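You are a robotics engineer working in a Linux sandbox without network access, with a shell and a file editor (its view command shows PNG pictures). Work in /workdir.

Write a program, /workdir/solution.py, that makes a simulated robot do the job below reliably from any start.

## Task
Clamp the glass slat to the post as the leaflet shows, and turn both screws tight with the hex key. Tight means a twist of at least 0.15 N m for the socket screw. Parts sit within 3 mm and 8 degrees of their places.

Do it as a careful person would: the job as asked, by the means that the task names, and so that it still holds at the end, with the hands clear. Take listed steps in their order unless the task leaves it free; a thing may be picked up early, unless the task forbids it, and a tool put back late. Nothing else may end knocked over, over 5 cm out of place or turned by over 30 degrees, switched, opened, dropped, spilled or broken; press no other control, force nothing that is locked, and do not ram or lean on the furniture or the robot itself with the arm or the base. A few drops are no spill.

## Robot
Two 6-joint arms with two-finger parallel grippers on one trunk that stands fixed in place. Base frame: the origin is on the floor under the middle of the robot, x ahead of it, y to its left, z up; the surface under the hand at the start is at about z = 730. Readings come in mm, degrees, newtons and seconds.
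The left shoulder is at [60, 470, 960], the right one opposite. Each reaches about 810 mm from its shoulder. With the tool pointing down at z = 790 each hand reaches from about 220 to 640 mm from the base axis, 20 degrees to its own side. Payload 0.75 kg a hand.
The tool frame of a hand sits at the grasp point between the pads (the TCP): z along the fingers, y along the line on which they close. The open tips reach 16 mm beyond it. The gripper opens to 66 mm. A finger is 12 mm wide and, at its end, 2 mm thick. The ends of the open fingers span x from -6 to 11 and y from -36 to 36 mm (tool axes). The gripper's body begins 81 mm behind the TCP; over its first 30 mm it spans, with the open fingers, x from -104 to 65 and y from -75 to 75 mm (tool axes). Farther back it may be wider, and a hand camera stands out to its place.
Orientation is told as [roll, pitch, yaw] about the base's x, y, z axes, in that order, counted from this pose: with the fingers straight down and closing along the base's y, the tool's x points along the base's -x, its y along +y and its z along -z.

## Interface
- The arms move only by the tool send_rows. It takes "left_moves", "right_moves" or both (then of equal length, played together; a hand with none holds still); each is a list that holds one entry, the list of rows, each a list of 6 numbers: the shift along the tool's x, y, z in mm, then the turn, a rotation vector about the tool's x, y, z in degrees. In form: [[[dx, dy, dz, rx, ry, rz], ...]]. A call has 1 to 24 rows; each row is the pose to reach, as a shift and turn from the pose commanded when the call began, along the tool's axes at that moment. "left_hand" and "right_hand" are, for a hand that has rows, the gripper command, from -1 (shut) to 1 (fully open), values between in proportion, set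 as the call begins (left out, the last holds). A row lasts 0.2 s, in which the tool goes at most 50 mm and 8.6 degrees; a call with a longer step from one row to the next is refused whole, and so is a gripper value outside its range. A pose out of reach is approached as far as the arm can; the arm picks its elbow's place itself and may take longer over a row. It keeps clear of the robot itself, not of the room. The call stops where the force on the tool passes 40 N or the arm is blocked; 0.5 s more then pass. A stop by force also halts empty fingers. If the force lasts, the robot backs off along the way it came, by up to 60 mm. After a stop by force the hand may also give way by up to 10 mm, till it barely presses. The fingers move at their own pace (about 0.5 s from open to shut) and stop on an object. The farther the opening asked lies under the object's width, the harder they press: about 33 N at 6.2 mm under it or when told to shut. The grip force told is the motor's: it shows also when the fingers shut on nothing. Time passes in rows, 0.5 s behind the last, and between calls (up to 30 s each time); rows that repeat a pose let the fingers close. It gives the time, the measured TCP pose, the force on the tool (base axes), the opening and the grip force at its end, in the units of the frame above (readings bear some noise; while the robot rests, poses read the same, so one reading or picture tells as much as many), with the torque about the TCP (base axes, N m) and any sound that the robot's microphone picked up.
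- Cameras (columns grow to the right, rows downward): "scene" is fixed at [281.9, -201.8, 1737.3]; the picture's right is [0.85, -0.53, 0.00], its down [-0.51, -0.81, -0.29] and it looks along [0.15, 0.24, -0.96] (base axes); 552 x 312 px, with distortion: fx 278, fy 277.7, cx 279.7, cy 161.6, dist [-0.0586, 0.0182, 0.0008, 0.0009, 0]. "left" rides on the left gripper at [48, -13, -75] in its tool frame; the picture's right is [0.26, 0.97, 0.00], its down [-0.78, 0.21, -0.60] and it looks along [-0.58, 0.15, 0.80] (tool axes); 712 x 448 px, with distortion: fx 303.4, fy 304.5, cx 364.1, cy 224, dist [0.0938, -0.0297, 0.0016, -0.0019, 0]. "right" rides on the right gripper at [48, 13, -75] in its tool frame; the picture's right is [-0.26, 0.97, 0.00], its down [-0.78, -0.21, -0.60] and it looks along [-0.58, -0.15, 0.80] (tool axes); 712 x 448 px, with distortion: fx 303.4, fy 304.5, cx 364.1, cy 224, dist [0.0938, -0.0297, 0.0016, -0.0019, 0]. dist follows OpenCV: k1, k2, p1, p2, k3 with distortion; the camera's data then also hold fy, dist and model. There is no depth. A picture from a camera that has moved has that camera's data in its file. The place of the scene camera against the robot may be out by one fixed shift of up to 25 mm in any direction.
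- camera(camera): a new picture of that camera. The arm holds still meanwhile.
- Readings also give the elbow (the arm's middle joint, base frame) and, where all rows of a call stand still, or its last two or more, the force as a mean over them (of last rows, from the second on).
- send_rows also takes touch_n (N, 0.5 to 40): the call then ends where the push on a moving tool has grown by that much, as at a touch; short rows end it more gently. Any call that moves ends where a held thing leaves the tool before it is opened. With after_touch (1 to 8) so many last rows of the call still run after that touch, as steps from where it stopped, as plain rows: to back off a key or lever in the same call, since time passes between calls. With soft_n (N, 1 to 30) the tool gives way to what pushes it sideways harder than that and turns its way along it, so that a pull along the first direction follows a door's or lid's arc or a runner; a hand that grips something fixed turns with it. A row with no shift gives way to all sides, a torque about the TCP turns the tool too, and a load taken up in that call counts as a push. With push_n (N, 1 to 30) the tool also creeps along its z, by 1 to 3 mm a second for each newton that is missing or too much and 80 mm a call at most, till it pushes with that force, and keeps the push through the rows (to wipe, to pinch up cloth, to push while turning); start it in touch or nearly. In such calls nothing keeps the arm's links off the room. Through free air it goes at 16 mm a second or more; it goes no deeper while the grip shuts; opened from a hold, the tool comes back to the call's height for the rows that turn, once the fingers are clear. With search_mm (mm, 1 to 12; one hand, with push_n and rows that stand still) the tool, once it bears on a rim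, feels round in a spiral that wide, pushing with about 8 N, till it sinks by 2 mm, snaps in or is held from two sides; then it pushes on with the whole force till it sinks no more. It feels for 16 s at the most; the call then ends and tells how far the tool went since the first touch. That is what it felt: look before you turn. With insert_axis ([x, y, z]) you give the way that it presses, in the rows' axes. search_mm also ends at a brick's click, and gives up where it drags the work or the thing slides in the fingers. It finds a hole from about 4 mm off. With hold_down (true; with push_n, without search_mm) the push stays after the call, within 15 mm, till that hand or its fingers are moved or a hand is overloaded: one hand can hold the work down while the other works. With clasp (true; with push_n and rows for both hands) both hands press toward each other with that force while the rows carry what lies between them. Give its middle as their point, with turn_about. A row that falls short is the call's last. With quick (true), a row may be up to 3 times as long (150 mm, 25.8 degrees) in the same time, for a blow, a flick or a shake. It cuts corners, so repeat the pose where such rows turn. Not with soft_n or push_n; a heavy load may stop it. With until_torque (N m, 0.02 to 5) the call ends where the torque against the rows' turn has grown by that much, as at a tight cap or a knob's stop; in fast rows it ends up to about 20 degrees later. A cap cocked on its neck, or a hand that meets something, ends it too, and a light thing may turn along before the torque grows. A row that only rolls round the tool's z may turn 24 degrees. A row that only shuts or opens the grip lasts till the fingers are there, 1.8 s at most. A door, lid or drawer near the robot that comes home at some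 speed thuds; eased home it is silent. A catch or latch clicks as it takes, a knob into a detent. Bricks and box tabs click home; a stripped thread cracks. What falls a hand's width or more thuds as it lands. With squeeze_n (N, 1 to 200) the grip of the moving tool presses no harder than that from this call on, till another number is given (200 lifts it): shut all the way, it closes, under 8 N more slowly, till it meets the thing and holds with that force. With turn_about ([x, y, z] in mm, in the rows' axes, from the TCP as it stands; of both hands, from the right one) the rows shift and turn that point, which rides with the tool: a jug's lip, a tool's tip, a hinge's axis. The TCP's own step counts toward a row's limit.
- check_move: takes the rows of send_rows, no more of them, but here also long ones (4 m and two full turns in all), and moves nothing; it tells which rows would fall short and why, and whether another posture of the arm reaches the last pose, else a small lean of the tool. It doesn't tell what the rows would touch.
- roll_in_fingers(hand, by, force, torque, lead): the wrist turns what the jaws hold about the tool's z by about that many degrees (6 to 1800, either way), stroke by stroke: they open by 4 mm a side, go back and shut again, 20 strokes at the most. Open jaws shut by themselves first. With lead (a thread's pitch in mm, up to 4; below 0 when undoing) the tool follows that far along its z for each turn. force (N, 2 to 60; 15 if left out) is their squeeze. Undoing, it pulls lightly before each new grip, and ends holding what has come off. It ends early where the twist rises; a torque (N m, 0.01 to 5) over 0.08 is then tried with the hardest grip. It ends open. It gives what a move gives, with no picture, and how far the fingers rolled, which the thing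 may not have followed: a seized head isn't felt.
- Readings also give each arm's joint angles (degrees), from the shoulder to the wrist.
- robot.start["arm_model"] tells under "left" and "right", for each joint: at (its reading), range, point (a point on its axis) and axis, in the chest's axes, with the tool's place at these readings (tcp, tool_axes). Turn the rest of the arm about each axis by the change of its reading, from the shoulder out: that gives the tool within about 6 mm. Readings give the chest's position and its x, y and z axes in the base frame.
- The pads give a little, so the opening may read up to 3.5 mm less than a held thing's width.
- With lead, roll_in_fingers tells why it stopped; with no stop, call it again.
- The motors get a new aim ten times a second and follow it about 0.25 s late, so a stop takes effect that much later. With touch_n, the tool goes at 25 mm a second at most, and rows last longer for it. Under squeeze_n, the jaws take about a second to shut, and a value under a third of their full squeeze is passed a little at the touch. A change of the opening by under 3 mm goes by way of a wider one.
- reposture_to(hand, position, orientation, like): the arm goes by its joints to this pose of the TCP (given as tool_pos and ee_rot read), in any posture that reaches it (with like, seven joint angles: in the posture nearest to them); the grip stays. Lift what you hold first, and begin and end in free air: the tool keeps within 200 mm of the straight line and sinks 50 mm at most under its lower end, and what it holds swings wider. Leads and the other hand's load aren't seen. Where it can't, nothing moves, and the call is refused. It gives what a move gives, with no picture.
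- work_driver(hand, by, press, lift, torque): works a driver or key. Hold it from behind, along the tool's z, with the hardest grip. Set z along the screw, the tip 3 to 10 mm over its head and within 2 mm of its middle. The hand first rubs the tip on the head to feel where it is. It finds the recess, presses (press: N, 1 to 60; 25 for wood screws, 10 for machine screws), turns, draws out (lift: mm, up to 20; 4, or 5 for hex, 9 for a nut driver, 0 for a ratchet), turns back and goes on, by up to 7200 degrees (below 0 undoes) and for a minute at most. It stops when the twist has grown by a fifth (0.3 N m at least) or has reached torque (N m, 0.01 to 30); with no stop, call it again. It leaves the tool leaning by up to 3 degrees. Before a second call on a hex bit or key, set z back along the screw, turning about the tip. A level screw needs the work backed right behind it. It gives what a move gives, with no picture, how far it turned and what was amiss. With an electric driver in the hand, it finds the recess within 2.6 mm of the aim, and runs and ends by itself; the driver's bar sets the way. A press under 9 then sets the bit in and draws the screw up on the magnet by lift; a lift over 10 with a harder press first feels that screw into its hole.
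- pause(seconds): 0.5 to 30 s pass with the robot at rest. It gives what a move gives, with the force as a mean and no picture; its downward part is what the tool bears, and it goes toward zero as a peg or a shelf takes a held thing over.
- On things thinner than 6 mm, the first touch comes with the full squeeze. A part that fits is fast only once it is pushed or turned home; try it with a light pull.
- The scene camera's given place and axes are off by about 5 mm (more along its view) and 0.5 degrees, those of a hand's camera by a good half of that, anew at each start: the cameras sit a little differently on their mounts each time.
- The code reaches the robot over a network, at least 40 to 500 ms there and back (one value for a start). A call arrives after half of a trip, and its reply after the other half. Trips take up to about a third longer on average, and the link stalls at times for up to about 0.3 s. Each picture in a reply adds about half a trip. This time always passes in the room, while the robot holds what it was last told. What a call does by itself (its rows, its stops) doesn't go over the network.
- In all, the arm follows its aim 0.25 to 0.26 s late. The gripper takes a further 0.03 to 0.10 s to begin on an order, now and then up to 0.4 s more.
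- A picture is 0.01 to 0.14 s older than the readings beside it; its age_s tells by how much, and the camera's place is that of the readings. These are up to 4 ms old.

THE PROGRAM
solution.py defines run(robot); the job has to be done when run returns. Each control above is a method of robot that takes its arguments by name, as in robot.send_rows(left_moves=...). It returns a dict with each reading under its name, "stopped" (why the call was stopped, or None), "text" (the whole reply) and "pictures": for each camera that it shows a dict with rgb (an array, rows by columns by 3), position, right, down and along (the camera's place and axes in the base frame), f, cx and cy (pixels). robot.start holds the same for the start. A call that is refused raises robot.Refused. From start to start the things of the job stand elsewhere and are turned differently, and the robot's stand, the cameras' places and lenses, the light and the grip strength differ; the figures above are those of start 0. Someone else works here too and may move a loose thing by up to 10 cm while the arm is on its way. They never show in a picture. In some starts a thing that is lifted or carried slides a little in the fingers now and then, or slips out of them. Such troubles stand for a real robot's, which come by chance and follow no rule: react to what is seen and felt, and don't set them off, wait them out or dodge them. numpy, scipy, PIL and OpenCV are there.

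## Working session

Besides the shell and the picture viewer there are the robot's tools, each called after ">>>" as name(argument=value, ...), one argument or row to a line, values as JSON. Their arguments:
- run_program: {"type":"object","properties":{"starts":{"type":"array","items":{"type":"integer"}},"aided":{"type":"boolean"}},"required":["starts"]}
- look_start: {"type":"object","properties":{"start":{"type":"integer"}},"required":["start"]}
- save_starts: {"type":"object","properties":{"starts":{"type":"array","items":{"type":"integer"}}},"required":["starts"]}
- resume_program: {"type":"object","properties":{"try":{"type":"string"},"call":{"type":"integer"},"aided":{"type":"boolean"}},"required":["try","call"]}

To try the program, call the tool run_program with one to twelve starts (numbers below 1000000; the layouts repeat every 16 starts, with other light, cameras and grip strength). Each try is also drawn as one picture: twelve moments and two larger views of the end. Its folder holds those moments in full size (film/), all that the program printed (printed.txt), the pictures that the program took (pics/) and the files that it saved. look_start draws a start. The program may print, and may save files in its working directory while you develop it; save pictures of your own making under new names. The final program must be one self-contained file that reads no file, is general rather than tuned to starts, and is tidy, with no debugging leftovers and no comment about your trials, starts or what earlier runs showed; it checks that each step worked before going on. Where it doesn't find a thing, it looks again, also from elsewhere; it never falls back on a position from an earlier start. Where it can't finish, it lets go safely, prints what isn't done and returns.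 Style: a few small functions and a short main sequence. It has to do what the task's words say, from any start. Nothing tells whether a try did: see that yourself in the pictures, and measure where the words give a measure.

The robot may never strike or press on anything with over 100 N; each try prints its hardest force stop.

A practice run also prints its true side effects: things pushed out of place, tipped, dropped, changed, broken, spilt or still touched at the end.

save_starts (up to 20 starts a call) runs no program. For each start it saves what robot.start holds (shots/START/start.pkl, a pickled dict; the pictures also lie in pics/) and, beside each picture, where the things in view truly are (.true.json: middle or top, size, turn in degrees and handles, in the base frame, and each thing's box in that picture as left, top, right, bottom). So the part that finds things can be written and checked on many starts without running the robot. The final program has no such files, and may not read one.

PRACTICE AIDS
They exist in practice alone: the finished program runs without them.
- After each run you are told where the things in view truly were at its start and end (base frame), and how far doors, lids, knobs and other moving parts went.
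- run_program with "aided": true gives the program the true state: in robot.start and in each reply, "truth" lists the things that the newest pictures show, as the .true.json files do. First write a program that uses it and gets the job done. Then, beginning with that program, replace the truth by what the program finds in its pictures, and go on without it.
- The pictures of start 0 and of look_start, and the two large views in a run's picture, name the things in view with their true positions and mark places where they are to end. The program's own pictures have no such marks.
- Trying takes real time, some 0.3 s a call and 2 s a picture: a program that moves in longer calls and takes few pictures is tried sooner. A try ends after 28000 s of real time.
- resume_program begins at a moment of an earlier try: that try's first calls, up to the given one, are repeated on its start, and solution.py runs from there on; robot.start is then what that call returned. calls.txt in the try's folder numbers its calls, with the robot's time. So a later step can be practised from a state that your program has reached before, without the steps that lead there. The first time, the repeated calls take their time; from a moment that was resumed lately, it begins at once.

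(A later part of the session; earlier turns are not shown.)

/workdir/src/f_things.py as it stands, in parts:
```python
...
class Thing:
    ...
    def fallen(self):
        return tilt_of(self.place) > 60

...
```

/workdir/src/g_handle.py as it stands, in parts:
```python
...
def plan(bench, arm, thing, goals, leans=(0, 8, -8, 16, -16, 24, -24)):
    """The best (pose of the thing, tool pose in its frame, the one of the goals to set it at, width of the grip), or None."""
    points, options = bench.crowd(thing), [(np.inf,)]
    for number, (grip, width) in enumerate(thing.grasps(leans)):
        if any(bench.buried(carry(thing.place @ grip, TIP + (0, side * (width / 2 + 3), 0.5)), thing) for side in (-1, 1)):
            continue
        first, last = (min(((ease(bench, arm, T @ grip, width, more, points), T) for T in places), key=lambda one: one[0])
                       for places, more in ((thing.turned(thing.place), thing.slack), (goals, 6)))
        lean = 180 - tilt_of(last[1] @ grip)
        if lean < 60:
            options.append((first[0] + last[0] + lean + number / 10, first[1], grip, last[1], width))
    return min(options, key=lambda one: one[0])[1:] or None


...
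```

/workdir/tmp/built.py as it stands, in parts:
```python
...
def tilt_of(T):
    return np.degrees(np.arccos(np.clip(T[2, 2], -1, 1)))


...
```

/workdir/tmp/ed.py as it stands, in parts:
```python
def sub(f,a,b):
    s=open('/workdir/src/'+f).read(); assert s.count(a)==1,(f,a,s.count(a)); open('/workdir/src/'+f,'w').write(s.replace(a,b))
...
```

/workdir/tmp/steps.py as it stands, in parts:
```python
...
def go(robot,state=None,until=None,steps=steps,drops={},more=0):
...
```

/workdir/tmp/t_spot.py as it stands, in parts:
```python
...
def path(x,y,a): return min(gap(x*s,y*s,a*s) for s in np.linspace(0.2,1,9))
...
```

```bash
cd /workdir; cat tmp/ed.py; python3 - <<'E'
import sys; sys.path.insert(0,'tmp')
from ed import *
sub('src/f_things.py','return tilt_of(self.place) > 60','return bool(tilt_of(self.place) > 60)')
E
grep -n "\] \* " src/*.py | cut -c1-200; time python3 tmp/dry.py 0 1 2 3 4 5 6 7 8 9 10 11 12 13 14 15 2>&1 | cut -c1-260
```

```text
def sub(f,a,b):
    s=open('/workdir/src/'+f).read(); assert s.count(a)==1,(f,a,s.count(a)); open('/workdir/src/'+f,'w').write(s.replace(a,b))
def span(f,a,b,new):
    s=open('/workdir/src/'+f).read(); assert s.count(a)==1,(f,a,s.count(a)); i=s.index(a); j=s.index(b,i+1) if b else len(s); open('/workdir/src/'+f,'w').write(s[:i]+new+s[j:])
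src/b_vision.py:34:                    b = a + np.eye(3)[k] * (ends[1, k] - ends[0, k])
src/b_vision.py:35:                    self.line(a, b, np.eye(3)[i] * (2 * u - 1), np.eye(3)[j] * (2 * v - 1), rounding, weight)
src/b_vision.py:85:        point = point + rounding[:, None] * np.where(crease[:, None], middle, across)
src/b_vision.py:127:            along = 5 * normals[:, ::-1] * (1, -1)
src/b_vision.py:182:        line = pixels[:, None] + offsets[:, None] * normals[:, None]
src/b_vision.py:218:                step = np.linalg.solve(slope.T @ (trust[:, None] * slope) + prior,
src/d_arm.py:133:        change = change + 0.8 * sag_and_play(self.q, self.load)[1] * (heading - self.heading)
src/d_arm.py:163:            cost = 0.2 + sag_and_play(self.q, self.load)[1] * (1.3 - self.heading * np.sign(change)) / (abs(change) + 0.03)
src/d_arm.py:167:        self.send([self.aim] * 3, opening, **options)
src/d_arm.py:186:    paths = {arm: [arm.aim, *aims, *[aims[-1]] * (count - len(aims))] for arm, aims in routes.items()}
src/e_bench.py:33:    doubt, plate = swing(guess, view.camera, *[shift] * 3, *[degrees] * 3), view.only(view.tint(is_orange))
src/e_bench.py:51:        usual = np.r_[[0.6, 0.4, 0.5, 2.5, 2.5, 2.5, 4, 4, 4, 0.25, 0.25, 0.15] * 2, [50, 50, 5] * len(self.jigs)]
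src/f_things.py:256:        return [carry(self.board, (x, y, 15)) for x, y in thing.haunts] * 2
src/f_things.py:271:            spots[:0] = [np.r_[thing.middle[:2], BOARD + 15]] * 3
src/g_handle.py:40:        arm.shift(0.85 * arm.correction(goal, spot, np.array([across, across, along, *[degrees] * 3]) / 3), 3)
src/g_handle.py:128:    arm.send([arm.q] * 2)
src/g_handle.py:147:    sweep = np.c_[np.cos(angles), np.sin(angles), 0.3 * np.sin(1.6 * angles)] * abs(np.sin(angles / 5.5))[:, None] ** 0.7
src/g_handle.py:285:    for arm, stand_up in [(bench.left, True)] * (thing.fallen and thing.shape is PIN) + [(arm, False) for arm in bench.arms]:
src/h_board.py:32:    apart = unit((goals[0] - goals[1])[:3, 3] * (1, 1, 0))
src/h_board.py:40:    for stretch in (30, 60, *[105] * 9):
src/h_board.py:47:        goals = [moved(end, share * miss - arm.miss(end)[:3] * (1, 1, 0)) for arm, end, miss in zip(arms, ends, misses)]
src/i_job.py:63:    way = plan(bench, arm, thing, thing.turned(base.place @ where), *[STEEP] * thing.fallen)
0 stow:0 stow:0 l:0 r:0 jig[502. 365.] pad:16 key l:0 r:0 jig[533.  10.] 3.4
1 stow:0 stow:0 l:0 r:0 jig[502. 365.] cover:8 key l:0 r:0 jig[533. -40.] 2.6
2 stow:0 stow:0 l:0 r:0 jig[502. 365.] key l:0 r:0 jig[533. -40.] 3.0
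Traceback (most recent call last):
  File "/workdir/tmp/dry.py", line 45, in <module>
    if way is None: relocate(b,th); way=plan(b,b.left,th,th.turned(base.place@where))
                    ~~~~~~~~^^^^^^
  File "/workdir/src/g_handle.py", line 285, in relocate
    for arm, stand_up in [(bench.left, True)] * (thing.fallen and thing.shape is PIN) + [(arm, False) for arm in bench.arms]:
                         ~~~~~~~~~~~~~~~~~~~~~^~~~~~~~~~~~~~~~~~~~~~~~~~~~~~~~~~~~~~~
TypeError: can't multiply sequence by non-int of type 'numpy.bool'Traceback (most recent call last):
  File "<stdin>", line 3, in <module>
  File "/workdir/tmp/ed.py", line 2, in sub
    s=open('/workdir/src/'+f).read(); assert s.count(a)==1,(f,a,s.count(a)); open('/workdir/src/'+f,'w').write(s.replace(a,b))
      ~~~~^^^^^^^^^^^^^^^^^^^
FileNotFoundError: [Errno 2] No such file or directory: '/workdir/src/src/f_things.py'

real	0m12.881s
user	0m12.930s
sys	0m0.108s
```

```bash
cd /workdir; python3 - <<'E'
import sys; sys.path.insert(0,'tmp')
from ed import *
sub('f_things.py','return tilt_of(self.place) > 60','return bool(tilt_of(self.place) > 60)')
E
time python3 tmp/dry.py 0 1 2 3 4 5 6 7 8 9 10 11 12 13 14 15 2>&1 | cut -c1-260
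```

```text
0 stow:0 stow:0 l:0 r:0 jig[502. 365.] pad:16 key l:0 r:0 jig[533.  10.] 3.2
1 stow:0 stow:0 l:0 r:0 jig[502. 365.] cover:8 key l:0 r:0 jig[533. -40.] 2.9
2 stow:0 stow:0 l:0 r:0 jig[502. 365.] key l:0 r:0 jig[533. -40.] 2.9
3 stow:0 stow:0 l:0 r:0 jig[502. 365.] take(l,cover,[740. 285.],lean 28 w44) ->[347. 244.] take(l,cover,[471. 750.],lean 8 w44) ->[574. 595.] cover:24 key l:0 r:0 jig[583.  10.] 15.1
4 stow:0 stow:0 l:10 r:0 jig[502. 365.] cover:16 key l:0 r:0 jig[583. -90.] 2.7
5 stow:0 stow:0 l:0 r:0 jig[502. 365.] key l:0 r:0 jig[583.  10.] 3.3
6 stow:0 stow:0 l:0 r:10 jig[502. 365.] cover:8 key l:0 r:0 jig[583.  60.] 3.1
7 stow:0 stow:0 l:0 r:0 jig[502. 365.] key l:0 r:0 jig[533. -40.] 3.3
8 missing ['pin']
9 missing ['pin']
10 stow:0 stow:0 l:0 r:0 jig[502. 365.] pin:8 key l:0 r:0 jig[533. -40.] 3.1
11 stow:0 stow:0 l:0 r:0 jig[502. 365.] cover:8 key l:0 r:0 jig[583. -90.] 3.6
12 stow:0 stow:0 l:0 r:0 jig[502. 365.] pin:8 take(l,cover,[700. 209.],lean 44 w44) ->[337. 226.] cover:24 key l:0 r:0 jig[583. -90.] 10.2
13 stow:0 stow:0 l:0 r:0 jig[502. 365.] cover:8 cover:24 key l:0 r:0 jig[583. -40.] 2.8
14 stow:0 stow:0 l:0 r:0 jig[502. 365.] key l:0 r:0 jig[583.  10.] 2.9
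15 missing ['pin']
real	1m5.953s
user	1m4.781s
sys	0m0.356s
```

```bash
cd /workdir; python3 - <<'E'
import sys; sys.path.insert(0,'tmp')
from ed import *
sub('g_handle.py','first[0] + last[0] + lean + number / 10,','first[0] + last[0] + lean + width * (not thing.fallen) + number / 10,')
E
python3 tmp/dry.py 0 1 4 13 2>&1 | cut -c1-260
cat > solution.py <<'E'
import sys; sys.path[:0]=['/workdir/tmp','/workdir/src']
from steps import *
def run(robot): go(robot, more=2, drops={32:['pin','key'],33:['screw'],35:['pin'],37:['key','pad'],39:['cover','screw'],43:['glass']})
E
cat tmp/logrobot.py; cat tmp/st.py
```

```text
0 stow:0 stow:0 l:0 r:0 jig[502. 365.] pad:16 key l:0 r:0 jig[533.  10.] 3.2
1 stow:0 stow:0 l:0 r:0 jig[502. 365.] cover:8 key l:0 r:0 jig[533. -40.] 3.3
4 stow:0 stow:0 l:10 r:0 jig[502. 365.] cover:16 key l:0 r:0 jig[583. -90.] 3.2
13 stow:0 stow:0 l:0 r:0 jig[502. 365.] cover:8 cover:24 key l:0 r:0 jig[583. -40.] 3.9
import pickle,cv2,numpy as np,io,os,devtools
class Log:
    """dev wrapper: counts calls, streams replies to log.pk (pictures as png)"""
    def __init__(s,robot,first=0):
        s._r=robot; s.start=robot.start; s.Refused=robot.Refused; s.calls=first; s.f=open('log.pk','wb'); s.truth={}; s.put('start',{},robot.start)
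        devtools.ON[0]=True; devtools.ROBOT[0]=s
    def put(s,name,k,o):
        o=dict(o)
        if o.get('pictures'): o['pictures']={c:{**p,'rgb':cv2.imencode('.jpg',np.ascontiguousarray(p['rgb']),[1,97,cv2.IMWRITE_JPEG_SAMPLING_FACTOR,cv2.IMWRITE_JPEG_SAMPLING_FACTOR_444])[1]} for c,p in o['pictures'].items()}
        pickle.dump((s.calls,name,k,o),s.f); s.f.flush()
    def __getattr__(s,name):
        if name.startswith('__'): raise AttributeError(name)
        f=getattr(s._r,name)
        def call(**k):
            o=f(**k); s.calls+=1; s.put(name,k,o); s.last=o
            if name=='send_rows' and (o['stopped'] or 'push_n' in k or 'short by' in o['text']) or name not in('send_rows','camera'): devtools.dbg('  !',name,o['stopped'],'|',' '.join(l for l in o['text'].split('\n') if not l.startswith(('left_','right_','chest','time','truth','left joints','right joints','stops so far','stopped in')))[:600])
            return o
        return call
    def save(s,name,state):
        class P(pickle.Pickler):
            def persistent_id(_,o): return 'robot' if o is s else None
        P(open(f'state_{s.calls:04d}_{name}.pkl','wb')).dump(state)
    def load(s,path):
        class U(pickle.Unpickler):
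            def persistent_load(_,i): return s
        return U(open(path,'rb')).load()
def readlog(path):
    f=open(path,'rb')
    while True:
        try: n,name,k,o=pickle.load(f)
        except EOFError: return
        for p in (o.get('pictures') or {}).values(): p['rgb']=cv2.imdecode(p['rgb'],1)
        yield n,name,k,o
import sys,re,glob
# st.py RUN [starts]: one line per part
run=int(sys.argv[1]); 
for d in sorted(glob.glob('/workdir/runs/%03d_start*'%run),key=lambda d:int(d.split('start')[1])):
    if sys.argv[2:] and d.split('start')[1] not in sys.argv[2:]: continue
    out=[];cur=''; last={}
    for l in open(d+'/dbg.txt'):
        w=l.replace('[',' ').replace(']',' ').split()
        if len(w)<2: continue
        k=w[1]
        if k=='gripped': cur+='g%d'%(100*float(w[2]))
        elif k=='hold': h='%d'%(100*max(float(w[3]),float(w[4])))+('!' if float(w[4])>float(w[3]) else ''); cur+=' h'+h
        elif k=="refit":
            if w[3]=="stand": w.pop(3)
            last[w[2]]=float(w[3])
            if cur.endswith(tuple('0123456789!')) and cur.split()[-1].startswith('h'): cur+='/%d'%(100*float(w[3]))
        elif k=='feel': cur+='f' if cur.endswith('f') else ' f'
        elif k=='home': cur=re.sub(r' =\S+$','',cur)+' =%.1f'%-float(w[4])
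        elif k=='thread': cur+=' t%.1f'%float(w[4])
        elif k=='rolled': cur+='r'
        elif k=='gauge': cur+=' G%.0f'%float(w[2])
        elif k=='t': cur=re.sub(r' T\S+$','',cur)+' T%.2f'%float(w[4])
        elif k=='fitted': cur+=' ok%d(%.0f,%.0f,%.0f)'%(100*last[w[2]],*map(float,w[3:6]))
        elif k in('MISHAP','CRASH'): cur+=' <%s %s>'%(w[0],' '.join(w[2:])[-45:])
        elif k=='MARK': out.append(f'{w[2]}@{w[0]}:{cur}'); cur=''
    print('##',d.split('start')[1],' | '.join(out+[cur]))
```

>>> run_program(
  starts=[32,33,34,35,36,37,38,39,40,42,43,45],
  aided=true,
)

```text
start 32: the program ran to its end; ended at 2370 s after 1105 calls; force stops 0; side effects: none; picture: runs/042_start32/film.png
truly, at the start (base frame, mm): clamp post middle [352.0, 10.0, 762.0], turned -90.0 degrees; glass slat middle [408.0, 225.0, 758.0], turned 0.0 degrees; safety pin middle [373.0, -194.0, 754.0], turned 137.0 degrees; rubber pad middle [338.0, 325.0, 753.0], turned -90.0 degrees; clamp cover middle [495.0, 373.0, 751.0], turned 139.0 degrees; safety pin middle [298.0, -214.0, 754.0], turned 16.0 degrees; rubber pad middle [408.0, 325.0, 753.0], turned -90.0 degrees; clamp cover middle [406.0, 393.0, 751.0], turned -45.0 degrees; socket screw middle [412.0, -358.0, 759.0], turned 58.0 degrees; socket screw middle [420.0, -183.0, 759.0], turned -8.0 degrees; cream job board middle [463.0, 10.0, 758.0], turned -90.0 degrees; clamping jig middle [533.0, 10.0, 759.0], turned -90.0 degrees; hex key middle [523.0, -240.0, 796.0], turned -90.0 degrees
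truly, at the end (base frame, mm): clamp post middle [518.0, 349.0, 780.0], turned -91.0 degrees; glass slat middle [468.0, 350.0, 780.0], turned -91.0 degrees; clamp cover middle [497.0, 410.0, 790.0], turned -91.0 degrees; clamp cover middle [495.0, 288.0, 790.0], turned -87.0 degrees; cloth middle [552.0, -561.0, 741.0]; clamping jig middle [502.0, 349.0, 759.0], turned -91.0 degrees; hex key middle [608.0, 290.0, 796.0], turned 81.0 degrees; cream job board middle [432.0, 352.0, 758.0], turned -91.0 degrees

start 33: the program ran to its end; ended at 349 s after 153 calls; force stops 0; side effects: none; picture: runs/042_start33/film.png
truly, at the start (base frame, mm): clamp post middle [352.0, -40.0, 762.0], turned -90.0 degrees; glass slat middle [408.0, 175.0, 758.0], turned 0.0 degrees; safety pin middle [267.0, -338.0, 754.0], turned 43.0 degrees; rubber pad middle [338.0, 275.0, 753.0], turned -90.0 degrees; clamp cover middle [504.0, 357.0, 751.0], turned 106.0 degrees; safety pin middle [404.0, -254.0, 754.0], turned 76.0 degrees; rubber pad middle [408.0, 275.0, 753.0], turned -90.0 degrees; clamp cover middle [615.0, 308.0, 751.0], turned 69.0 degrees; socket screw middle [423.0, -225.0, 759.0], turned -92.0 degrees; socket screw middle [313.0, -332.0, 759.0], turned -79.0 degrees; cream job board middle [463.0, -40.0, 758.0], turned -90.0 degrees; clamping jig middle [533.0, -40.0, 759.0], turned -90.0 degrees; hex key middle [523.0, -290.0, 796.0], turned -90.0 degrees
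truly, at the end (base frame, mm): clamp post middle [352.0, -40.0, 762.0], turned -90.0 degrees; glass slat middle [408.0, 175.0, 758.0], turned 0.0 degrees; rubber pad middle [338.0, 275.0, 753.0], turned -90.0 degrees; clamp cover middle [504.0, 357.0, 751.0], turned 107.0 degrees; rubber pad middle [408.0, 275.0, 753.0], turned -90.0 degrees; clamp cover middle [615.0, 308.0, 751.0], turned 69.0 degrees; socket screw middle [313.0, -332.0, 759.0], turned -79.0 degrees; hex key middle [523.0, -290.0, 796.0], turned -91.0 degrees; cloth middle [552.0, -611.0, 741.0]; leaflet middle [796.0, -40.0, 863.0], turned -86.0 degrees; clamping jig middle [533.0, -40.0, 759.0], turned -90.0 degrees; cream job board middle [463.0, -40.0, 758.0], turned -90.0 degrees

start 34: the program ran to its end; ended at 1952 s after 1133 calls; force stops 0; side effects: none; picture: runs/042_start34/film.png
truly, at the start (base frame, mm): clamp post middle [335.0, -53.0, 762.0], turned 103.0 degrees; glass slat middle [408.0, 175.0, 758.0], turned 0.0 degrees; safety pin middle [422.0, -233.0, 754.0], turned -81.0 degrees; rubber pad middle [338.0, 275.0, 753.0], turned -90.0 degrees; clamp cover middle [506.0, 291.0, 751.0], turned -131.0 degrees; safety pin middle [368.0, -375.0, 754.0], turned -53.0 degrees; rubber pad middle [408.0, 275.0, 753.0], turned -90.0 degrees; clamp cover middle [625.0, 214.0, 751.0], turned 171.0 degrees; socket screw middle [465.0, -270.0, 759.0], turned 153.0 degrees; socket screw middle [293.0, -419.0, 759.0], turned 77.0 degrees; cream job board middle [463.0, -40.0, 758.0], turned -90.0 degrees; hex key middle [523.0, -290.0, 796.0], turned -90.0 degrees; clamping jig middle [533.0, -40.0, 759.0], turned -90.0 degrees
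truly, at the end (base frame, mm): clamp post middle [509.0, 350.0, 780.0], turned -90.0 degrees; glass slat middle [369.0, 567.0, 758.0], turned 1.0 degrees; clamp cover middle [488.0, 411.0, 790.0], turned -89.0 degrees; clamp cover middle [487.0, 288.0, 790.0], turned -86.0 degrees; hex key middle [482.0, 102.0, 796.0], turned -91.0 degrees; clamping jig middle [494.0, 351.0, 759.0], turned -91.0 degrees; cream job board middle [424.0, 353.0, 758.0], turned -90.0 degrees; leaflet middle [782.0, 14.0, 863.0], turned -89.0 degrees; cloth middle [552.0, -611.0, 741.0]

start 35: the program ran to its end; ended at 2282 s after 1002 calls; force stops 0; side effects: none; picture: runs/042_start35/film.png
truly, at the start (base frame, mm): clamp post middle [402.0, 10.0, 762.0], turned -90.0 degrees; glass slat middle [458.0, 225.0, 758.0], turned 0.0 degrees; safety pin middle [393.0, -163.0, 754.0], turned 66.0 degrees; rubber pad middle [388.0, 325.0, 753.0], turned -90.0 degrees; clamp cover middle [724.0, 283.0, 746.0], turned -84.0 degrees; safety pin middle [322.0, -215.0, 754.0], turned 119.0 degrees; rubber pad middle [458.0, 325.0, 753.0], turned -90.0 degrees; clamp cover middle [566.0, 403.0, 751.0], turned 119.0 degrees; socket screw middle [455.0, -189.0, 759.0], turned -16.0 degrees; socket screw middle [328.0, -373.0, 759.0], turned -121.0 degrees; hex key middle [573.0, -240.0, 796.0], turned -90.0 degrees; cream job board middle [513.0, 10.0, 758.0], turned -90.0 degrees; clamping jig middle [583.0, 10.0, 759.0], turned -90.0 degrees
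truly, at the end (base frame, mm): clamp post middle [528.0, 310.0, 780.0], turned -89.0 degrees; glass slat middle [475.0, 307.0, 784.0], turned -86.0 degrees; clamp cover middle [507.0, 367.0, 796.0], turned -90.0 degrees; clamp cover middle [508.0, 246.0, 791.0], turned -84.0 degrees; socket screw middle [525.0, 248.0, 795.0], turned 150.0 degrees; socket screw middle [519.0, 409.0, 773.0], turned -11.0 degrees; cloth middle [602.0, -561.0, 741.0]; clamping jig middle [512.0, 311.0, 759.0], turned -90.0 degrees; cream job board middle [433.0, 352.0, 758.0], turned -91.0 degrees

start 36: the program ran to its end; ended at 1519 s after 827 calls; force stops 1, the hardest at 40 N; side effects: none; picture: runs/042_start36/film.png
truly, at the start (base frame, mm): clamp post middle [383.0, -74.0, 762.0], turned -100.0 degrees; glass slat middle [458.0, 125.0, 758.0], turned 0.0 degrees; rubber pad middle [388.0, 225.0, 753.0], turned -90.0 degrees; clamp cover middle [522.0, 218.0, 752.0], turned -99.0 degrees; rubber pad middle [458.0, 225.0, 753.0], turned -90.0 degrees; clamp cover middle [659.0, 297.0, 751.0], turned 52.0 degrees; hex key middle [573.0, -340.0, 796.0], turned -90.0 degrees; cream job board middle [513.0, -90.0, 758.0], turned -90.0 degrees; clamping jig middle [583.0, -90.0, 759.0], turned -90.0 degrees; cloth middle [602.0, -661.0, 741.0]
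truly, at the end (base frame, mm): clamp post middle [600.0, -89.0, 780.0], turned -90.0 degrees; glass slat middle [552.0, -89.0, 780.0], turned -90.0 degrees; clamp cover middle [579.0, -26.0, 790.0], turned -87.0 degrees; clamp cover middle [578.0, -150.0, 790.0], turned -90.0 degrees; hex key middle [575.0, -342.0, 796.0], turned -95.0 degrees; cloth middle [602.0, -661.0, 741.0]

start 37: the program ran to its end; ended at 1745 s after 769 calls; force stops 0; side effects: none; picture: runs/042_start37/film.png
truly, at the start (base frame, mm): clamp post middle [402.0, 10.0, 762.0], turned -90.0 degrees; glass slat middle [458.0, 225.0, 758.0], turned 0.0 degrees; safety pin middle [321.0, -347.0, 754.0], turned 115.0 degrees; rubber pad middle [388.0, 325.0, 753.0], turned -90.0 degrees; clamp cover middle [627.0, 222.0, 751.0], turned -153.0 degrees; safety pin middle [416.0, -208.0, 754.0], turned -9.0 degrees; rubber pad middle [458.0, 325.0, 753.0], turned -90.0 degrees; clamp cover middle [628.0, 392.0, 751.0], turned -78.0 degrees; socket screw middle [358.0, -321.0, 759.0], turned -4.0 degrees; socket screw middle [479.0, -298.0, 759.0], turned 38.0 degrees; hex key middle [573.0, -240.0, 796.0], turned -90.0 degrees; cream job board middle [513.0, 10.0, 758.0], turned -90.0 degrees; clamping jig middle [583.0, 10.0, 759.0], turned -90.0 degrees
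truly, at the end (base frame, mm): clamp post middle [598.0, 13.0, 780.0], turned -90.0 degrees; glass slat middle [549.0, 13.0, 780.0], turned -90.0 degrees; rubber pad middle [509.0, 50.0, 763.0], turned -87.0 degrees; clamp cover middle [577.0, -48.0, 790.0], turned -86.0 degrees; clamp cover middle [576.0, 75.0, 790.0], turned -85.0 degrees; socket screw middle [594.0, 75.0, 793.0], turned -48.0 degrees; socket screw middle [595.0, -49.0, 791.0], turned -22.0 degrees; cloth middle [602.0, -561.0, 741.0]

start 38: the program ran to its end; ended at 1824 s after 1009 calls; force stops 0; side effects: none; picture: runs/042_start38/film.png
truly, at the start (base frame, mm): clamp post middle [398.0, -5.0, 762.0], turned 76.0 degrees; glass slat middle [458.0, 275.0, 758.0], turned 0.0 degrees; safety pin middle [422.0, -272.0, 754.0], turned 90.0 degrees; rubber pad middle [388.0, 375.0, 753.0], turned -90.0 degrees; clamp cover middle [392.0, 457.0, 751.0], turned 131.0 degrees; safety pin middle [428.0, -330.0, 754.0], turned 158.0 degrees; rubber pad middle [458.0, 375.0, 753.0], turned -90.0 degrees; clamp cover middle [678.0, 450.0, 751.0], turned -3.0 degrees; socket screw middle [494.0, -147.0, 759.0], turned -88.0 degrees; socket screw middle [336.0, -203.0, 759.0], turned -131.0 degrees; hex key middle [573.0, -190.0, 796.0], turned -90.0 degrees; cream job board middle [513.0, 60.0, 758.0], turned -90.0 degrees; clamping jig middle [583.0, 60.0, 759.0], turned -90.0 degrees
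truly, at the end (base frame, mm): clamp post middle [524.0, 363.0, 780.0], turned -90.0 degrees; glass slat middle [476.0, 363.0, 780.0], turned -90.0 degrees; clamp cover middle [357.0, 314.0, 751.0], turned 63.0 degrees; safety pin middle [491.0, 426.0, 775.0], turned -146.0 degrees; clamp cover middle [503.0, 301.0, 790.0], turned -90.0 degrees; socket screw middle [520.0, 301.0, 791.0], turned -43.0 degrees; socket screw middle [344.0, 321.0, 759.0], turned -85.0 degrees; hex key middle [490.0, -24.0, 751.0], turned 25.0 degrees; cream job board middle [435.0, 366.0, 758.0], turned -90.0 degrees; clamping jig middle [507.0, 363.0, 759.0], turned -90.0 degrees; leaflet middle [853.0, 98.0, 863.0], turned -83.0 degrees

start 39: the program ran to its end; ended at 1816 s after 936 calls; force stops 1, the hardest at 40 N; side effects: none; picture: runs/042_start39/film.png
truly, at the start (base frame, mm): clamp post middle [352.0, -40.0, 762.0], turned -90.0 degrees; glass slat middle [408.0, 175.0, 758.0], turned 0.0 degrees; safety pin middle [385.0, -275.0, 754.0], turned 104.0 degrees; rubber pad middle [338.0, 275.0, 753.0], turned -90.0 degrees; clamp cover middle [632.0, 197.0, 751.0], turned 116.0 degrees; safety pin middle [281.0, -393.0, 754.0], turned 111.0 degrees; rubber pad middle [408.0, 275.0, 753.0], turned -90.0 degrees; clamp cover middle [396.0, 358.0, 751.0], turned -168.0 degrees; socket screw middle [431.0, -271.0, 759.0], turned 95.0 degrees; socket screw middle [357.0, -203.0, 759.0], turned -86.0 degrees; hex key middle [523.0, -290.0, 796.0], turned -90.0 degrees; cream job board middle [463.0, -40.0, 758.0], turned -90.0 degrees; clamping jig middle [533.0, -40.0, 759.0], turned -90.0 degrees
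truly, at the end (base frame, mm): clamp post middle [549.0, -38.0, 780.0], turned -90.0 degrees; glass slat middle [500.0, -37.0, 780.0], turned -90.0 degrees; clamp cover middle [528.0, -100.0, 790.0], turned -87.0 degrees; clamp cover middle [527.0, 24.0, 790.0], turned -93.0 degrees; hex key middle [516.0, -286.0, 796.0], turned -92.0 degrees; cloth middle [552.0, -611.0, 741.0]

start 40: the program ran to its end; ended at 1712 s after 777 calls; force stops 0; side effects: none; picture: runs/042_start40/film.png
truly, at the start (base frame, mm): clamp post middle [402.0, 10.0, 762.0], turned -90.0 degrees; glass slat middle [458.0, 225.0, 758.0], turned 0.0 degrees; safety pin middle [519.0, -203.0, 754.0], turned 146.0 degrees; rubber pad middle [388.0, 325.0, 753.0], turned -90.0 degrees; clamp cover middle [658.0, 323.0, 751.0], turned 136.0 degrees; rubber pad middle [458.0, 325.0, 753.0], turned -90.0 degrees; clamp cover middle [663.0, 229.0, 751.0], turned 54.0 degrees; socket screw middle [322.0, -277.0, 759.0], turned 16.0 degrees; cream job board middle [513.0, 10.0, 758.0], turned -90.0 degrees; clamping jig middle [583.0, 10.0, 759.0], turned -90.0 degrees; hex key middle [573.0, -240.0, 796.0], turned -90.0 degrees
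truly, at the end (base frame, mm): clamp post middle [599.0, 11.0, 780.0], turned -90.0 degrees; glass slat middle [551.0, 10.0, 780.0], turned -90.0 degrees; clamp cover middle [579.0, 72.0, 790.0], turned -89.0 degrees; clamp cover middle [578.0, -51.0, 790.0], turned -91.0 degrees; socket screw middle [595.0, 73.0, 791.0], turned 89.0 degrees; socket screw middle [595.0, -51.0, 791.0], turned 22.0 degrees; hex key middle [573.0, -241.0, 796.0], turned -87.0 degrees; cloth middle [602.0, -561.0, 741.0]

start 42: the program ran to its end; ended at 1808 s after 853 calls; force stops 0; side effects: none; picture: runs/042_start42/film.png
truly, at the start (base frame, mm): clamp post middle [352.0, -40.0, 762.0], turned -90.0 degrees; glass slat middle [408.0, 175.0, 758.0], turned 0.0 degrees; safety pin middle [376.0, -267.0, 754.0], turned 46.0 degrees; rubber pad middle [338.0, 275.0, 753.0], turned -90.0 degrees; clamp cover middle [532.0, 372.0, 751.0], turned 39.0 degrees; safety pin middle [462.0, -207.0, 754.0], turned 1.0 degrees; rubber pad middle [408.0, 275.0, 753.0], turned -90.0 degrees; clamp cover middle [582.0, 215.0, 751.0], turned 57.0 degrees; socket screw middle [300.0, -341.0, 759.0], turned 178.0 degrees; socket screw middle [393.0, -372.0, 759.0], turned 131.0 degrees; hex key middle [523.0, -290.0, 796.0], turned -90.0 degrees; cream job board middle [463.0, -40.0, 758.0], turned -90.0 degrees; clamping jig middle [533.0, -40.0, 759.0], turned -90.0 degrees
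truly, at the end (base frame, mm): clamp post middle [549.0, -37.0, 780.0], turned -90.0 degrees; glass slat middle [500.0, -38.0, 780.0], turned -90.0 degrees; clamp cover middle [528.0, 25.0, 790.0], turned -89.0 degrees; clamp cover middle [529.0, -98.0, 790.0], turned -90.0 degrees; socket screw middle [545.0, -99.0, 791.0], turned -168.0 degrees; hex key middle [523.0, -289.0, 796.0], turned -89.0 degrees; cloth middle [552.0, -611.0, 741.0]

start 43: the program ran to its end; ended at 2409 s after 1067 calls; force stops 0; side effects: none; picture: runs/042_start43/film.png
truly, at the start (base frame, mm): clamp post middle [402.0, -90.0, 762.0], turned -90.0 degrees; glass slat middle [458.0, 125.0, 758.0], turned 0.0 degrees; safety pin middle [477.0, -117.0, 754.0], turned 166.0 degrees; rubber pad middle [388.0, 225.0, 753.0], turned -90.0 degrees; clamp cover middle [700.0, 221.0, 751.0], turned 120.0 degrees; safety pin middle [470.0, -454.0, 754.0], turned 10.0 degrees; rubber pad middle [458.0, 225.0, 753.0], turned -90.0 degrees; clamp cover middle [661.0, 106.0, 751.0], turned -169.0 degrees; socket screw middle [348.0, -302.0, 759.0], turned 12.0 degrees; socket screw middle [490.0, -326.0, 759.0], turned 137.0 degrees; cream job board middle [513.0, -90.0, 758.0], turned -90.0 degrees; hex key middle [573.0, -340.0, 796.0], turned -90.0 degrees; clamping jig middle [583.0, -90.0, 759.0], turned -90.0 degrees
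truly, at the end (base frame, mm): clamp post middle [515.0, 357.0, 780.0], turned -90.0 degrees; glass slat middle [465.0, 358.0, 780.0], turned -89.0 degrees; clamp cover middle [495.0, 296.0, 790.0], turned -90.0 degrees; clamp cover middle [491.0, 421.0, 790.0], turned -88.0 degrees; socket screw middle [496.0, 432.0, 805.0], turned 84.0 degrees; socket screw middle [537.0, 277.0, 805.0], turned 135.0 degrees; clamping jig middle [498.0, 357.0, 759.0], turned -90.0 degrees; cloth middle [602.0, -661.0, 741.0]; cream job board middle [427.0, 361.0, 758.0], turned -90.0 degrees

start 45: the program ran to its end; ended at 2092 s after 912 calls; force stops 0; side effects: none; picture: runs/042_start45/film.png
truly, at the start (base frame, mm): clamp post middle [402.0, -40.0, 762.0], turned -90.0 degrees; glass slat middle [458.0, 175.0, 758.0], turned 0.0 degrees; safety pin middle [443.0, -310.0, 754.0], turned -169.0 degrees; rubber pad middle [388.0, 275.0, 753.0], turned -90.0 degrees; clamp cover middle [676.0, 247.0, 751.0], turned 161.0 degrees; safety pin middle [434.0, -340.0, 754.0], turned -13.0 degrees; rubber pad middle [458.0, 275.0, 753.0], turned -90.0 degrees; clamp cover middle [691.0, 349.0, 751.0], turned 81.0 degrees; socket screw middle [388.0, -401.0, 759.0], turned 139.0 degrees; hex key middle [573.0, -290.0, 796.0], turned -90.0 degrees; cream job board middle [513.0, -40.0, 758.0], turned -90.0 degrees; clamping jig middle [583.0, -40.0, 759.0], turned -90.0 degrees
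truly, at the end (base frame, mm): clamp post middle [522.0, 352.0, 780.0], turned -90.0 degrees; glass slat middle [474.0, 354.0, 780.0], turned -91.0 degrees; clamp cover middle [502.0, 413.0, 790.0], turned -91.0 degrees; rubber pad middle [387.0, 675.0, 753.0], turned -91.0 degrees; clamp cover middle [500.0, 291.0, 790.0], turned -90.0 degrees; socket screw middle [503.0, 415.0, 804.0], turned 98.0 degrees; clamping jig middle [506.0, 353.0, 759.0], turned -91.0 degrees; cloth middle [602.0, -611.0, 741.0]; cream job board middle [434.0, 357.0, 758.0], turned -90.0 degrees
```

```bash
cd /workdir; python3 tmp/st.py 42; cat runs/042_start40/printed.txt | tail -20; ls runs/042_start40 | grep -v jpg
```

```text
## 32 found@117: | stow1@150:g76 h75/88 h72/87 ffff =-0.4 ok77(0,1,0) | stow2@177:g80 h73/89 h73/85 ff =-0.2 ok78(1,1,0) | slid@231: | post@259:g72 h75/54 h77/0 f =-0.4 ok72(0,1,-0) | pin1@316:g67 <274 test drop of pin>g73 h56/62 h56/57 f =-0.8 ok75(-1,-0,0) | pins@345:g63 h69/60 h69/51 ff =-0.5 ok68(-1,-1,0) | pad1@377:g83 h72/63 h76/61 ff =0.1 ok57(-2,1,2) | pads@410:g84 h80/61 h73/53 fff =-0.8 ok68(1,-0,-0) | glass@442:g59 h67/56 h64/59 f =-0.2 ok74(-0,-0,-0) | cover1@474:g66 h57/59 h56/61 f =0.5 ok60(-1,0,-1) | covers@503:g74 h75/53 h75/47 f =-1.6 ok71(-1,-0,-2) | screw1@564:g37 h53!/63 h53/71 f =0.6 t1.4 t1.7 ok55(-0,0,0)rrrr | screws@631:g40 h53!/61 h48!/66 ff =-2.3 t7.0 ok57(-0,-0,0)rrrr | g59 <650 test drop of key>g57g57 h61!/84 h70/81 ffffffffffff h56/85 h59/82 ffffff h56!/91 h63/90 ff h60/74 h60/87 fff h61/86 h62/87 ffff h66/85 h61/75 ff h57/0 h43/0 f =-2.4 <930 the key is not at its place>g81 h80 =0.2 <971 no grip serves to fit the key>g44 h52/8 h54/0 ff =0.8 <1017 the key is not at its place>g50 h40/9 h45/0 f =-3.8 <1061 the key is not at its place>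 <1105 ind d_arm.Trouble: the key is not to be found>
## 33  <153 ind d_arm.Trouble: the pin is not to be found>
## 34 found@85: | stow1@114:g83 h69!/86 h76/87 fff =-2.9 ok74(-0,-1,0) | stow2@168:g78g77g80 h76/86 h77/85 ffff h71!/86 h77/81 fff =-0.5 ok79(1,-0,0) | slid@222: | post@248:g82 h74/64 h78/68 f =0.9 ok84(-0,0,0) | pin1@281:g64 h67/70 h65!/70 ff =-0.3 ok76(1,0,0) | pins@309:g79 h65/65 h59!/61 f =-1.4 ok85(1,-0,0) | pad1@341:g87 h84/77 h74/74 ff =-0.0 ok63(1,-1,1) | pads@386:g89 h85/70 h76/63 ffff h85/75 h75/62 ff =-0.2 ok79(1,-0,-0) | glass@848:g53 h59/68 h56/78 ffff h60/72 h56/70 ffff h57/66 h52/73 ffff h54!/72 h56/73 ffff <452 the glass does not go in> h45! =-0.4g57 h59/76 h57/75 ffff h54/70 h52/74 ffff h54/69 h47/80 ffff h52!/69 h56/75 ffff <527 the glass does not go in> h46 =-0.9g44 h53!/75 h56/77 ffff h56!/76 h56/75 ffff h53/74 h51/70 ffff h51!/67 h56/73 ffff <598 the glass does not go in> h48 =0.3g51 h57/68 h52/77 ffff h53/75 h50/79 ffff h51!/72 h56/73 ffff h56/71 h51/70 ffff <676 the glass does not go in> h44! =0.3g56 h61/71 h56/73 ffff h59/69 h51/78 ffff h54/74 h50/72 ffff =8.2 h50!/70 h56/73 ffff <756 the glass does not go in> h46 =-0.4g47 h54/68 h50/67 ffff h51!/73 h56/74 ffff h54/65 h52/71 ffff h51/72 h56/72 ffff <835 the glass does not go in> h49 =-0.0 <845 rsist d_arm.Trouble: the glass does not go in> | cover1@876:g67 h70/67 h68/67 f =-0.5 ok65(-2,0,-1) | covers@905:g71 h72/54 h73/60 f =-0.6 ok60(-1,0,0) | screw1@973:g48 h62/69 h55/68 f =0.2 t2.9 ok53(-0,0,-0)rrrr | screws@1031:g34 h70!/56 h74/62 f =2.0 t4.1 ok61(-2,0,-0)rrrr | tight@1133:g61g55 h57/89 h69/90 ffffff T0.35 h63!/71 h64/68 ff T0.31 h73/71 h70!/69 f =0.9 ok89(-1,3,0) | 
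## 35 found@125: | stow1@158:g76 h78/87 h78/87 ffff =-0.1 ok83(1,1,0) | stow2@190:g72 h69/88 h63/88 ffff =-0.6 ok77(-1,0,0) | slid@243: | post@271:g77 h73/74 h72/0 f =-1.2 ok72(1,0,-0) | pin1@323:g63 <287 test drop of pin>g72 h60/66 h69/60 ff =-0.9 ok60(1,0,0) | pins@356:g52 h56!/56 h66/54 fff =1.9 ok40(-0,-1,-0) | pad1@390:g70 h75/69 h71/64 fff =0.7 ok73(-0,-0,0) | pads@679:g86 h80/63 h74/61 ffff =6.0 h82/64 h74/60 f =6.7 h75!/68 h78/56 f =6.6 h83/66 h76/67 f =6.6 <460 the pad does not go in> h85 =-1.2g85 h81/62 h72/59 fff =6.5 h82/59 h72/60 ff =6.2 h81/64 h72/62 ff =6.5 h81/67 h72/59 f =6.3 <547 the pad does not go in> h89 =-0.8g79 h78/59 h70/48 ffff =6.1 h73/62 h72/56 f =7.1 h80/59 h70/64 ffff =7.0 h79/66 h71/63 f =7.0 <638 the pad does not go in> h86 =-0.3g75 h69/61 h64/68 f =4.8 ok41(-1,0,-0) | glass@708:g64 h59/52 h65/56 ff =4.5 ok47(1,0,0) | cover1@739:g54 h65/78 h59/69 ff =1.6 ok66(-2,0,-1) | covers@810:g74 h76 =-0.1 <766 no grip serves to fit the cover>g55 h69/71 h70/62 ffff =1.7 ok46(0,-2,1) | screw1@877:g42g47 h70/57 h45/61 ff =0.7 t2.5 ok49(-2,-1,-0)rrrr | g28 h44/0 h45/0 f =0.2 t2.2 ok35(-1,1,-0) <913 the screw is not in its hole> <1002 d d_arm.Trouble: the screw is not to be found>
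## 36 found@95: | stow1@128:g83 h86/80 h83/81 ffff =-0.6 ok80(-1,-1,0) | stow2@153:g86 h81/86 h81/82 ff =-0.7 ok74(-1,-0,0) | slid@211: | post@241:g84 h69/78 h72/66 f =1.7 ok64(0,-0,0) | pin1@268:g77 h70/64 h67/61 ff =-1.6 ok65(0,0,0) | pins@294:g65 h59/54 h71/48 f =0.6 ok80(1,0,0) | pad1@322:g86 h83/74 h79/67 ff =0.2 ok79(-2,1,1) | pads@369:g88 h86/69 h78/50 ffff h85/59 h79/53 fff =0.3 ok87(-0,-1,1) | glass@402:g72 h71/87 h70/66 fff =-0.6 ok74(1,1,-0) | cover1@434:g74 h68/70 h67/71 ff =-1.2 ok72(-1,0,-1) | covers@464:g81 h80/61 h75/72 f =-0.8 ok82(-0,-1,-0) | screw1@532:g43 h64/71 h62/68 ff =-0.8 t0.8 t1.4 t3.0 ok55(-0,-0,-0)rrrr | screws@599:g34 h76/71 h52/65 ffff =0.4 t1.0 t1.6 ok56(-0,0,-0)rrrr | tight@747:g56 h64/77 h63/80 fff T0.30 h50!/74 h62/83 fff T0.43 h48!/39 h61!/40 ffff h71!/44 h74/46 ffff h73!/37 h69/50 ffff h69!/41 h70/50 ffff <726 the key does not go in> h70!/56 h71/70 f =0.7 | home@827: <778 in recovery> | 
## 37 found@93: | stow1@121:g75 h67!/90 h70/89 ff =-1.6 ok79(-1,-1,-0) | stow2@151:g78 h78/87 h76/87 fff =-0.1 ok77(1,-0,0) | slid@202: | post@229:g77 h71/77 h83/71 f =-1.8 ok74(-0,1,-0) | pin1@258:g64 h72/71 h72/71 ff =-0.2 ok80(1,0,0) | pins@283:g57 h56/69 h62/62 ff =-0.8 ok82(1,0,0) | pad1@354:g89 <303 test drop of pad> <354 ind d_arm.Trouble: the pad is not to be found> | pads@385:g87 h83/70 h76/71 ff =-1.4 ok64(-2,-0,0) | glass@413:g61 h68!/67 h78/64 ff =3.2 ok54(1,1,0) | cover1@458:g68 h66/74 h67/72 ffff h65/74 h60/74 ff =0.3 ok72(1,0,1) | covers@487:g68 h66/71 h69/70 f =0.2 ok70(-4,1,2) | screw1@549:g46 h61/74 h51/78 fff =-0.8 t2.7 ok67(-2,-0,-0)rrrr | screws@621:g53 h68/76 h65/69 f =-1.5 t-0.2 t1.8 ok44(-2,-0,-0)rrr | tight@697:g73 <642 test drop of key> <694 d_arm.Trouble: no grip serves to move the key> | home@769: | 
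## 38 found@99: | stow1@127:g77 h70/85 h71/80 ff =-0.1 ok71(1,1,0) | stow2@156:g70 h62!/82 h69/82 ff =-0.5 ok68(-1,-0,0) | slid@240: | post@269:g83 h79/81 h77/79 f =0.1 ok85(-0,-0,0) | pin1@304:g73 h66/72 h72/68 ffff =-1.6 ok83(1,0,0) | pins@331:g59 h57!/69 h67/63 ff =-1.8 ok85(1,-0,0) | pad1@359:g87 h82/76 h77/67 f =0.1 ok80(-1,1,0) | pads@389:g82 h80/71 h77/69 ffff =0.8 ok81(-0,0,1) | glass@412:g72 h69/69 h73/71 f =0.1 ok79(1,-0,-0) | cover1@442:g84 h80/68 h67/69 f =-1.0 ok71(-1,-0,-1) | covers@588:g56 h72 =-0.7 <461 no grip serves to fit the cover>g72 h73 =-0.8 <484 no grip serves to fit the cover>g69 h75 =-1.0 <508 no grip serves to fit the cover>g69 h73 =-0.7 <533 no grip serves to fit the cover>g70 h71 =-0.8 <558 no grip serves to fit the cover>g71 h72 =-0.8 <582 no grip serves to fit the cover> <585 _arm.Trouble: no grip serves to fit the cover> | screw1@653:g34 h61/61 h53/77 f =0.0 t1.7 ok65(-3,0,-0)rrrr | screws@731:g46 h66!/72 h65/71 fff =-1.8 t39.9 ok67(-2,-2,-0)rr | g81 h70!/87 h80/80 ffff T0.38 h78!/86 h80/74 fffffffff h62!/85 h80/83 fff h67/86 h61/83 fff h59/73 h49/76 fff =-7.5 <916 the key is not at its place>g49 h45!/32 h56/36 ffff h55!/28 h57/33 ffff h54!/33 h56/50 ffff h56!/30 h61/31 ffff <990 the key does not go in> h65 =1.1 <1009 d_arm.Trouble: no grip serves to move the key>
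## 39 found@151: | stow1@202:g76 h73/75 h77/56 ffff h73/67 h71/60 fff =1.4 ok70(1,0,0) | stow2@228:g69 h68/75 h62/66 ff =-0.3 ok71(1,0,0) | slid@278: | post@309:g81 h78!/72 h84/0 ff =-0.7 ok72(1,-0,-0) | pin1@337:g73 h63/76 h69!/71 ff =-0.1 ok88(1,-0,0) | pins@363:g72 h68/79 h67/74 ff =0.1 ok86(1,-0,0) | pad1@394:g89 h84/80 h78/78 ff =-0.1 ok83(-0,1,0) | pads@427:g91 h85/74 h77/65 ffff =0.0 ok78(-1,0,-1) | glass@463:g59 h63/67 h70/61 fff =-0.3 ok79(0,1,-0) | cover1@520:g67 <483 test drop of cover>g73 h71/79 h74/76 f =-0.2 ok73(0,1,-2) | covers@546:g73 h75/73 h75/76 f =-0.7 ok75(1,0,-2) | screw1@645:g46 <561 test drop of screw>g81 h56!/75 h65/72 ffff =-1.7 t2.0 ok57(-2,-0,-0)rrr | screws@709:g47 h64/74 h70/70 ffff =0.5 t0.7 t1.5 t3.3 ok55(0,-2,0)rrrr | tight@861:g66 h67!/86 h74/86 fffff T0.38 h53!/75 h66/86 ffffff h78/85 h76/86 ffffffff T0.40 h70!/63 h75/76 f =0.2 ok72(-3,5,0) | home@936: | 
## 40 found@91: | stow1@122:g76 h74/70 h77/79 ff =-0.7 ok70(-1,0,0) | stow2@150:g64 h66!/78 h68/78 ff =-0.7 ok74(1,-0,-0) | slid@203: | post@232:g85 h83/70 h80/70 f =0.6 ok79(-0,1,-0) | pin1@263:g81 h80/75 h81/72 ffff =0.5 ok87(1,1,0) | pins@293:g80 h80/52 h78/54 ffff =0.8 ok82(1,1,0) | pad1@320:g90 h88/80 h83/77 ff =0.1 ok87(-1,0,1) | pads@345:g89 h88/84 h80/50 f =0.7 ok84(-1,1,0) | glass@370:g76 h71/69 h75/73 f =-0.1 ok83(1,-1,-0) | cover1@405:g79 h71/78 h74/80 fff =-0.8 ok75(-0,2,-2) | covers@435:g71 h72/71 h74/78 f =-0.5 ok82(1,-2,-0) | screw1@499:g28 h62!/72 h61!/84 fff =-2.9 t6.2 ok66(0,0,-0)rrr | screws@561:g53 h74/76 h52/70 ff =1.1 t-0.4 t1.2 t1.6 ok63(0,1,0)rrrr | tight@704:g59g75 h73/72 h74/82 ffffffff h74!/80 h79/80 fffffff T0.34 h75!/71 h82/83 ffff T0.33 h78/75 h69/78 f =-1.0 ok62(-0,3,-0) | home@777: | 
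## 42 found@85: | stow1@118:g61 h56!/69 h53!/78 ffff =-1.0 ok74(-1,-0,0) | stow2@145:g78 h77/76 h75/75 fff =-0.8 ok74(-1,-1,0) | slid@236: | post@266:g75 h77!/78 h84/87 f =-0.9 ok74(-0,0,-0) | pin1@295:g79 h68/75 h66/72 ff =-1.6 ok84(0,0,0) | pins@326:g66 h73/68 h81/65 ff =-0.2 ok85(1,-0,0) | pad1@354:g91 h84/78 h80/77 ff =0.0 ok82(-1,1,1) | pads@384:g90 h87/75 h81/63 ff =0.2 ok83(-1,-1,-0) | glass@408:g72 h69/76 h73/78 f =0.1 ok81(1,-2,-0) | cover1@444:g76 h70/77 h69/75 fff =2.0 ok79(-0,-1,-1) | covers@476:g79 h74/76 h78/72 ff =-1.2 ok82(-1,-1,-1) | screw1@530:g48 h70!/73 h63/77 f =0.4 t4.4 ok67(-0,-0,0)rrrr | screws@592:g28 h49/78 h51/77 ff =-0.5 t1.7 ok56(-3,-0,-0)rrrr | tight@778:g76 h80/93 h73/91 ffffff T0.30 h80!/85 h82/80 ffffffffff T0.56 h66!/76 h73/66 ffff h77!/72 h82/75 ffff h70/69 h67!/74 ffff h73!/69 h78/78 ffff <738 the key does not go in> h76!/76 h82/74 ffff h74!/67 h82/77 ff =1.0 | home@853: | 
## 43 found@101: | stow1@128:g71 h72/84 h73/84 ff =0.1 ok77(0,1,0) | stow2@157:g79 h78/84 h74/82 fff =-0.8 ok77(1,1,0) | slid@242: | post@268:g84 h80/72 h83/62 f =-0.3 ok87(-0,1,-0) | pin1@295:g76 h69/76 h66/72 ff =-1.3 ok86(1,0,0) | pins@320:g59 h63/78 h72/80 f =-0.2 ok87(0,-0,0) | pad1@348:g77 h82/79 h74/76 ff =0.0 ok74(1,-0,0) | pads@373:g91 h89/79 h79/71 ff =-0.1 ok83(-0,0,-0) | glass@432:g80 <389 test drop of glass>g63 h66/73 h64/68 ff =0.1 ok85(1,1,-0) | cover1@478:g71g71 h71/82 h70/78 f =-1.1 ok87(0,-0,-1) | covers@510:g67 h79/77 h78/79 f =-0.7 ok88(-1,0,-1) | screw1@585: <514 the screw is not where it was>g23 h26/74 h32/75 ffff =-2.1 t4.9 ok36(2,-2,0)rrrr | screws@708:g22 h26/75 h35!/74 f =6.3 h19!/82 h32!/74 ff =-1.1 t6.8 <637 the screw is not at its place> <708 d d_arm.Trouble: the screw is not to be found> | g52 h63!/84 h71/82 fffffff h60!/83 h67/80 ffff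 h67/87 h67/77 ff h65/84 h66/81 fff h68/80 h65/85 ffff h68/75 h65/87 ff h69/69 h66/75 ffff h67!/67 h62/74 f =-0.2 ok84(1,3,0) <992 the screw is not in its hole> <1067 d d_arm.Trouble: the screw is not to be found>
## 45 found@81: | stow1@111:g81 h79/86 h79/82 ff =-0.9 ok73(-1,0,0) | stow2@138:g69 h71/86 h69/84 ff =0.4 ok76(1,0,0) | slid@229: | post@254:g76 h77!/66 h81/0 f =-0.8 ok76(-0,1,-0) | pin1@308: <257 the pin is not where it was> <270 the pin is not where it was>g66 h63/71 h73/71 ffff =2.5 ok38(-1,-1,-0) | pins@336:g70 h64/68 h65!/61 fff =-1.2 ok73(-0,-1,0) | pad1@601:g85 h84/75 h73/69 fff =6.3 h83/75 h71/67 ff =6.7 h83/75 h70/69 ff =6.6 h78/74 h72/67 ff =6.3 <420 the pad does not go in> h88 =-1.2g86 h78/75 h70/69 ff =5.7 h64/62 h73/69 ff =6.2 h78/69 h71/62 f =5.9 h69!/63 h75/70 ff =6.5 <502 the pad does not go in> h87 =-0.4g88 h82/75 h72/67 f =5.5 h68!/74 h70/67 f =5.7 h68!/73 h78/62 f =6.8 h49!/67 h69!/65 ff =6.3 <585 the pad does not go in> h84 =0.9 <598 d_arm.Trouble: no grip serves to move the pad> | pads@631:g88 h83/67 h71/63 ff =-0.3 ok72(-1,1,-1) | glass@670:g61 h64/66 h67/46 ff =5.7 h65!/73 h71/64 f =-0.5 ok73(1,2,-0) | cover1@704:g79 h70/75 h73/71 f =-0.5 ok87(-0,0,-2) | covers@737:g71 h65/69 h71/63 f =-1.3 ok70(0,1,-2) | screw1@804:g40 h72/64 h47/74 ff =0.0 t1.9 ok61(-2,0,-0)rrrr | g26 h25/71 h33!/69 f =0.7 t2.2 <837 the screw is not at its place> <912 d d_arm.Trouble: the screw is not to be found>
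calls.txt
dbg.txt
film
film.png
log.pk
pics
printed.txt
solution.py
state_0091_found.pkl
state_0122_stow1.pkl
state_0150_stow2.pkl
state_0203_slid.pkl
state_0232_post.pkl
state_0263_pin1.pkl
state_0293_pins.pkl
state_0320_pad1.pkl
state_0345_pads.pkl
state_0370_glass.pkl
state_0405_cover1.pkl
state_0435_covers.pkl
state_0499_screw1.pkl
state_0561_screws.pkl
state_0704_tight.pkl
state_0777_home.pkl
```

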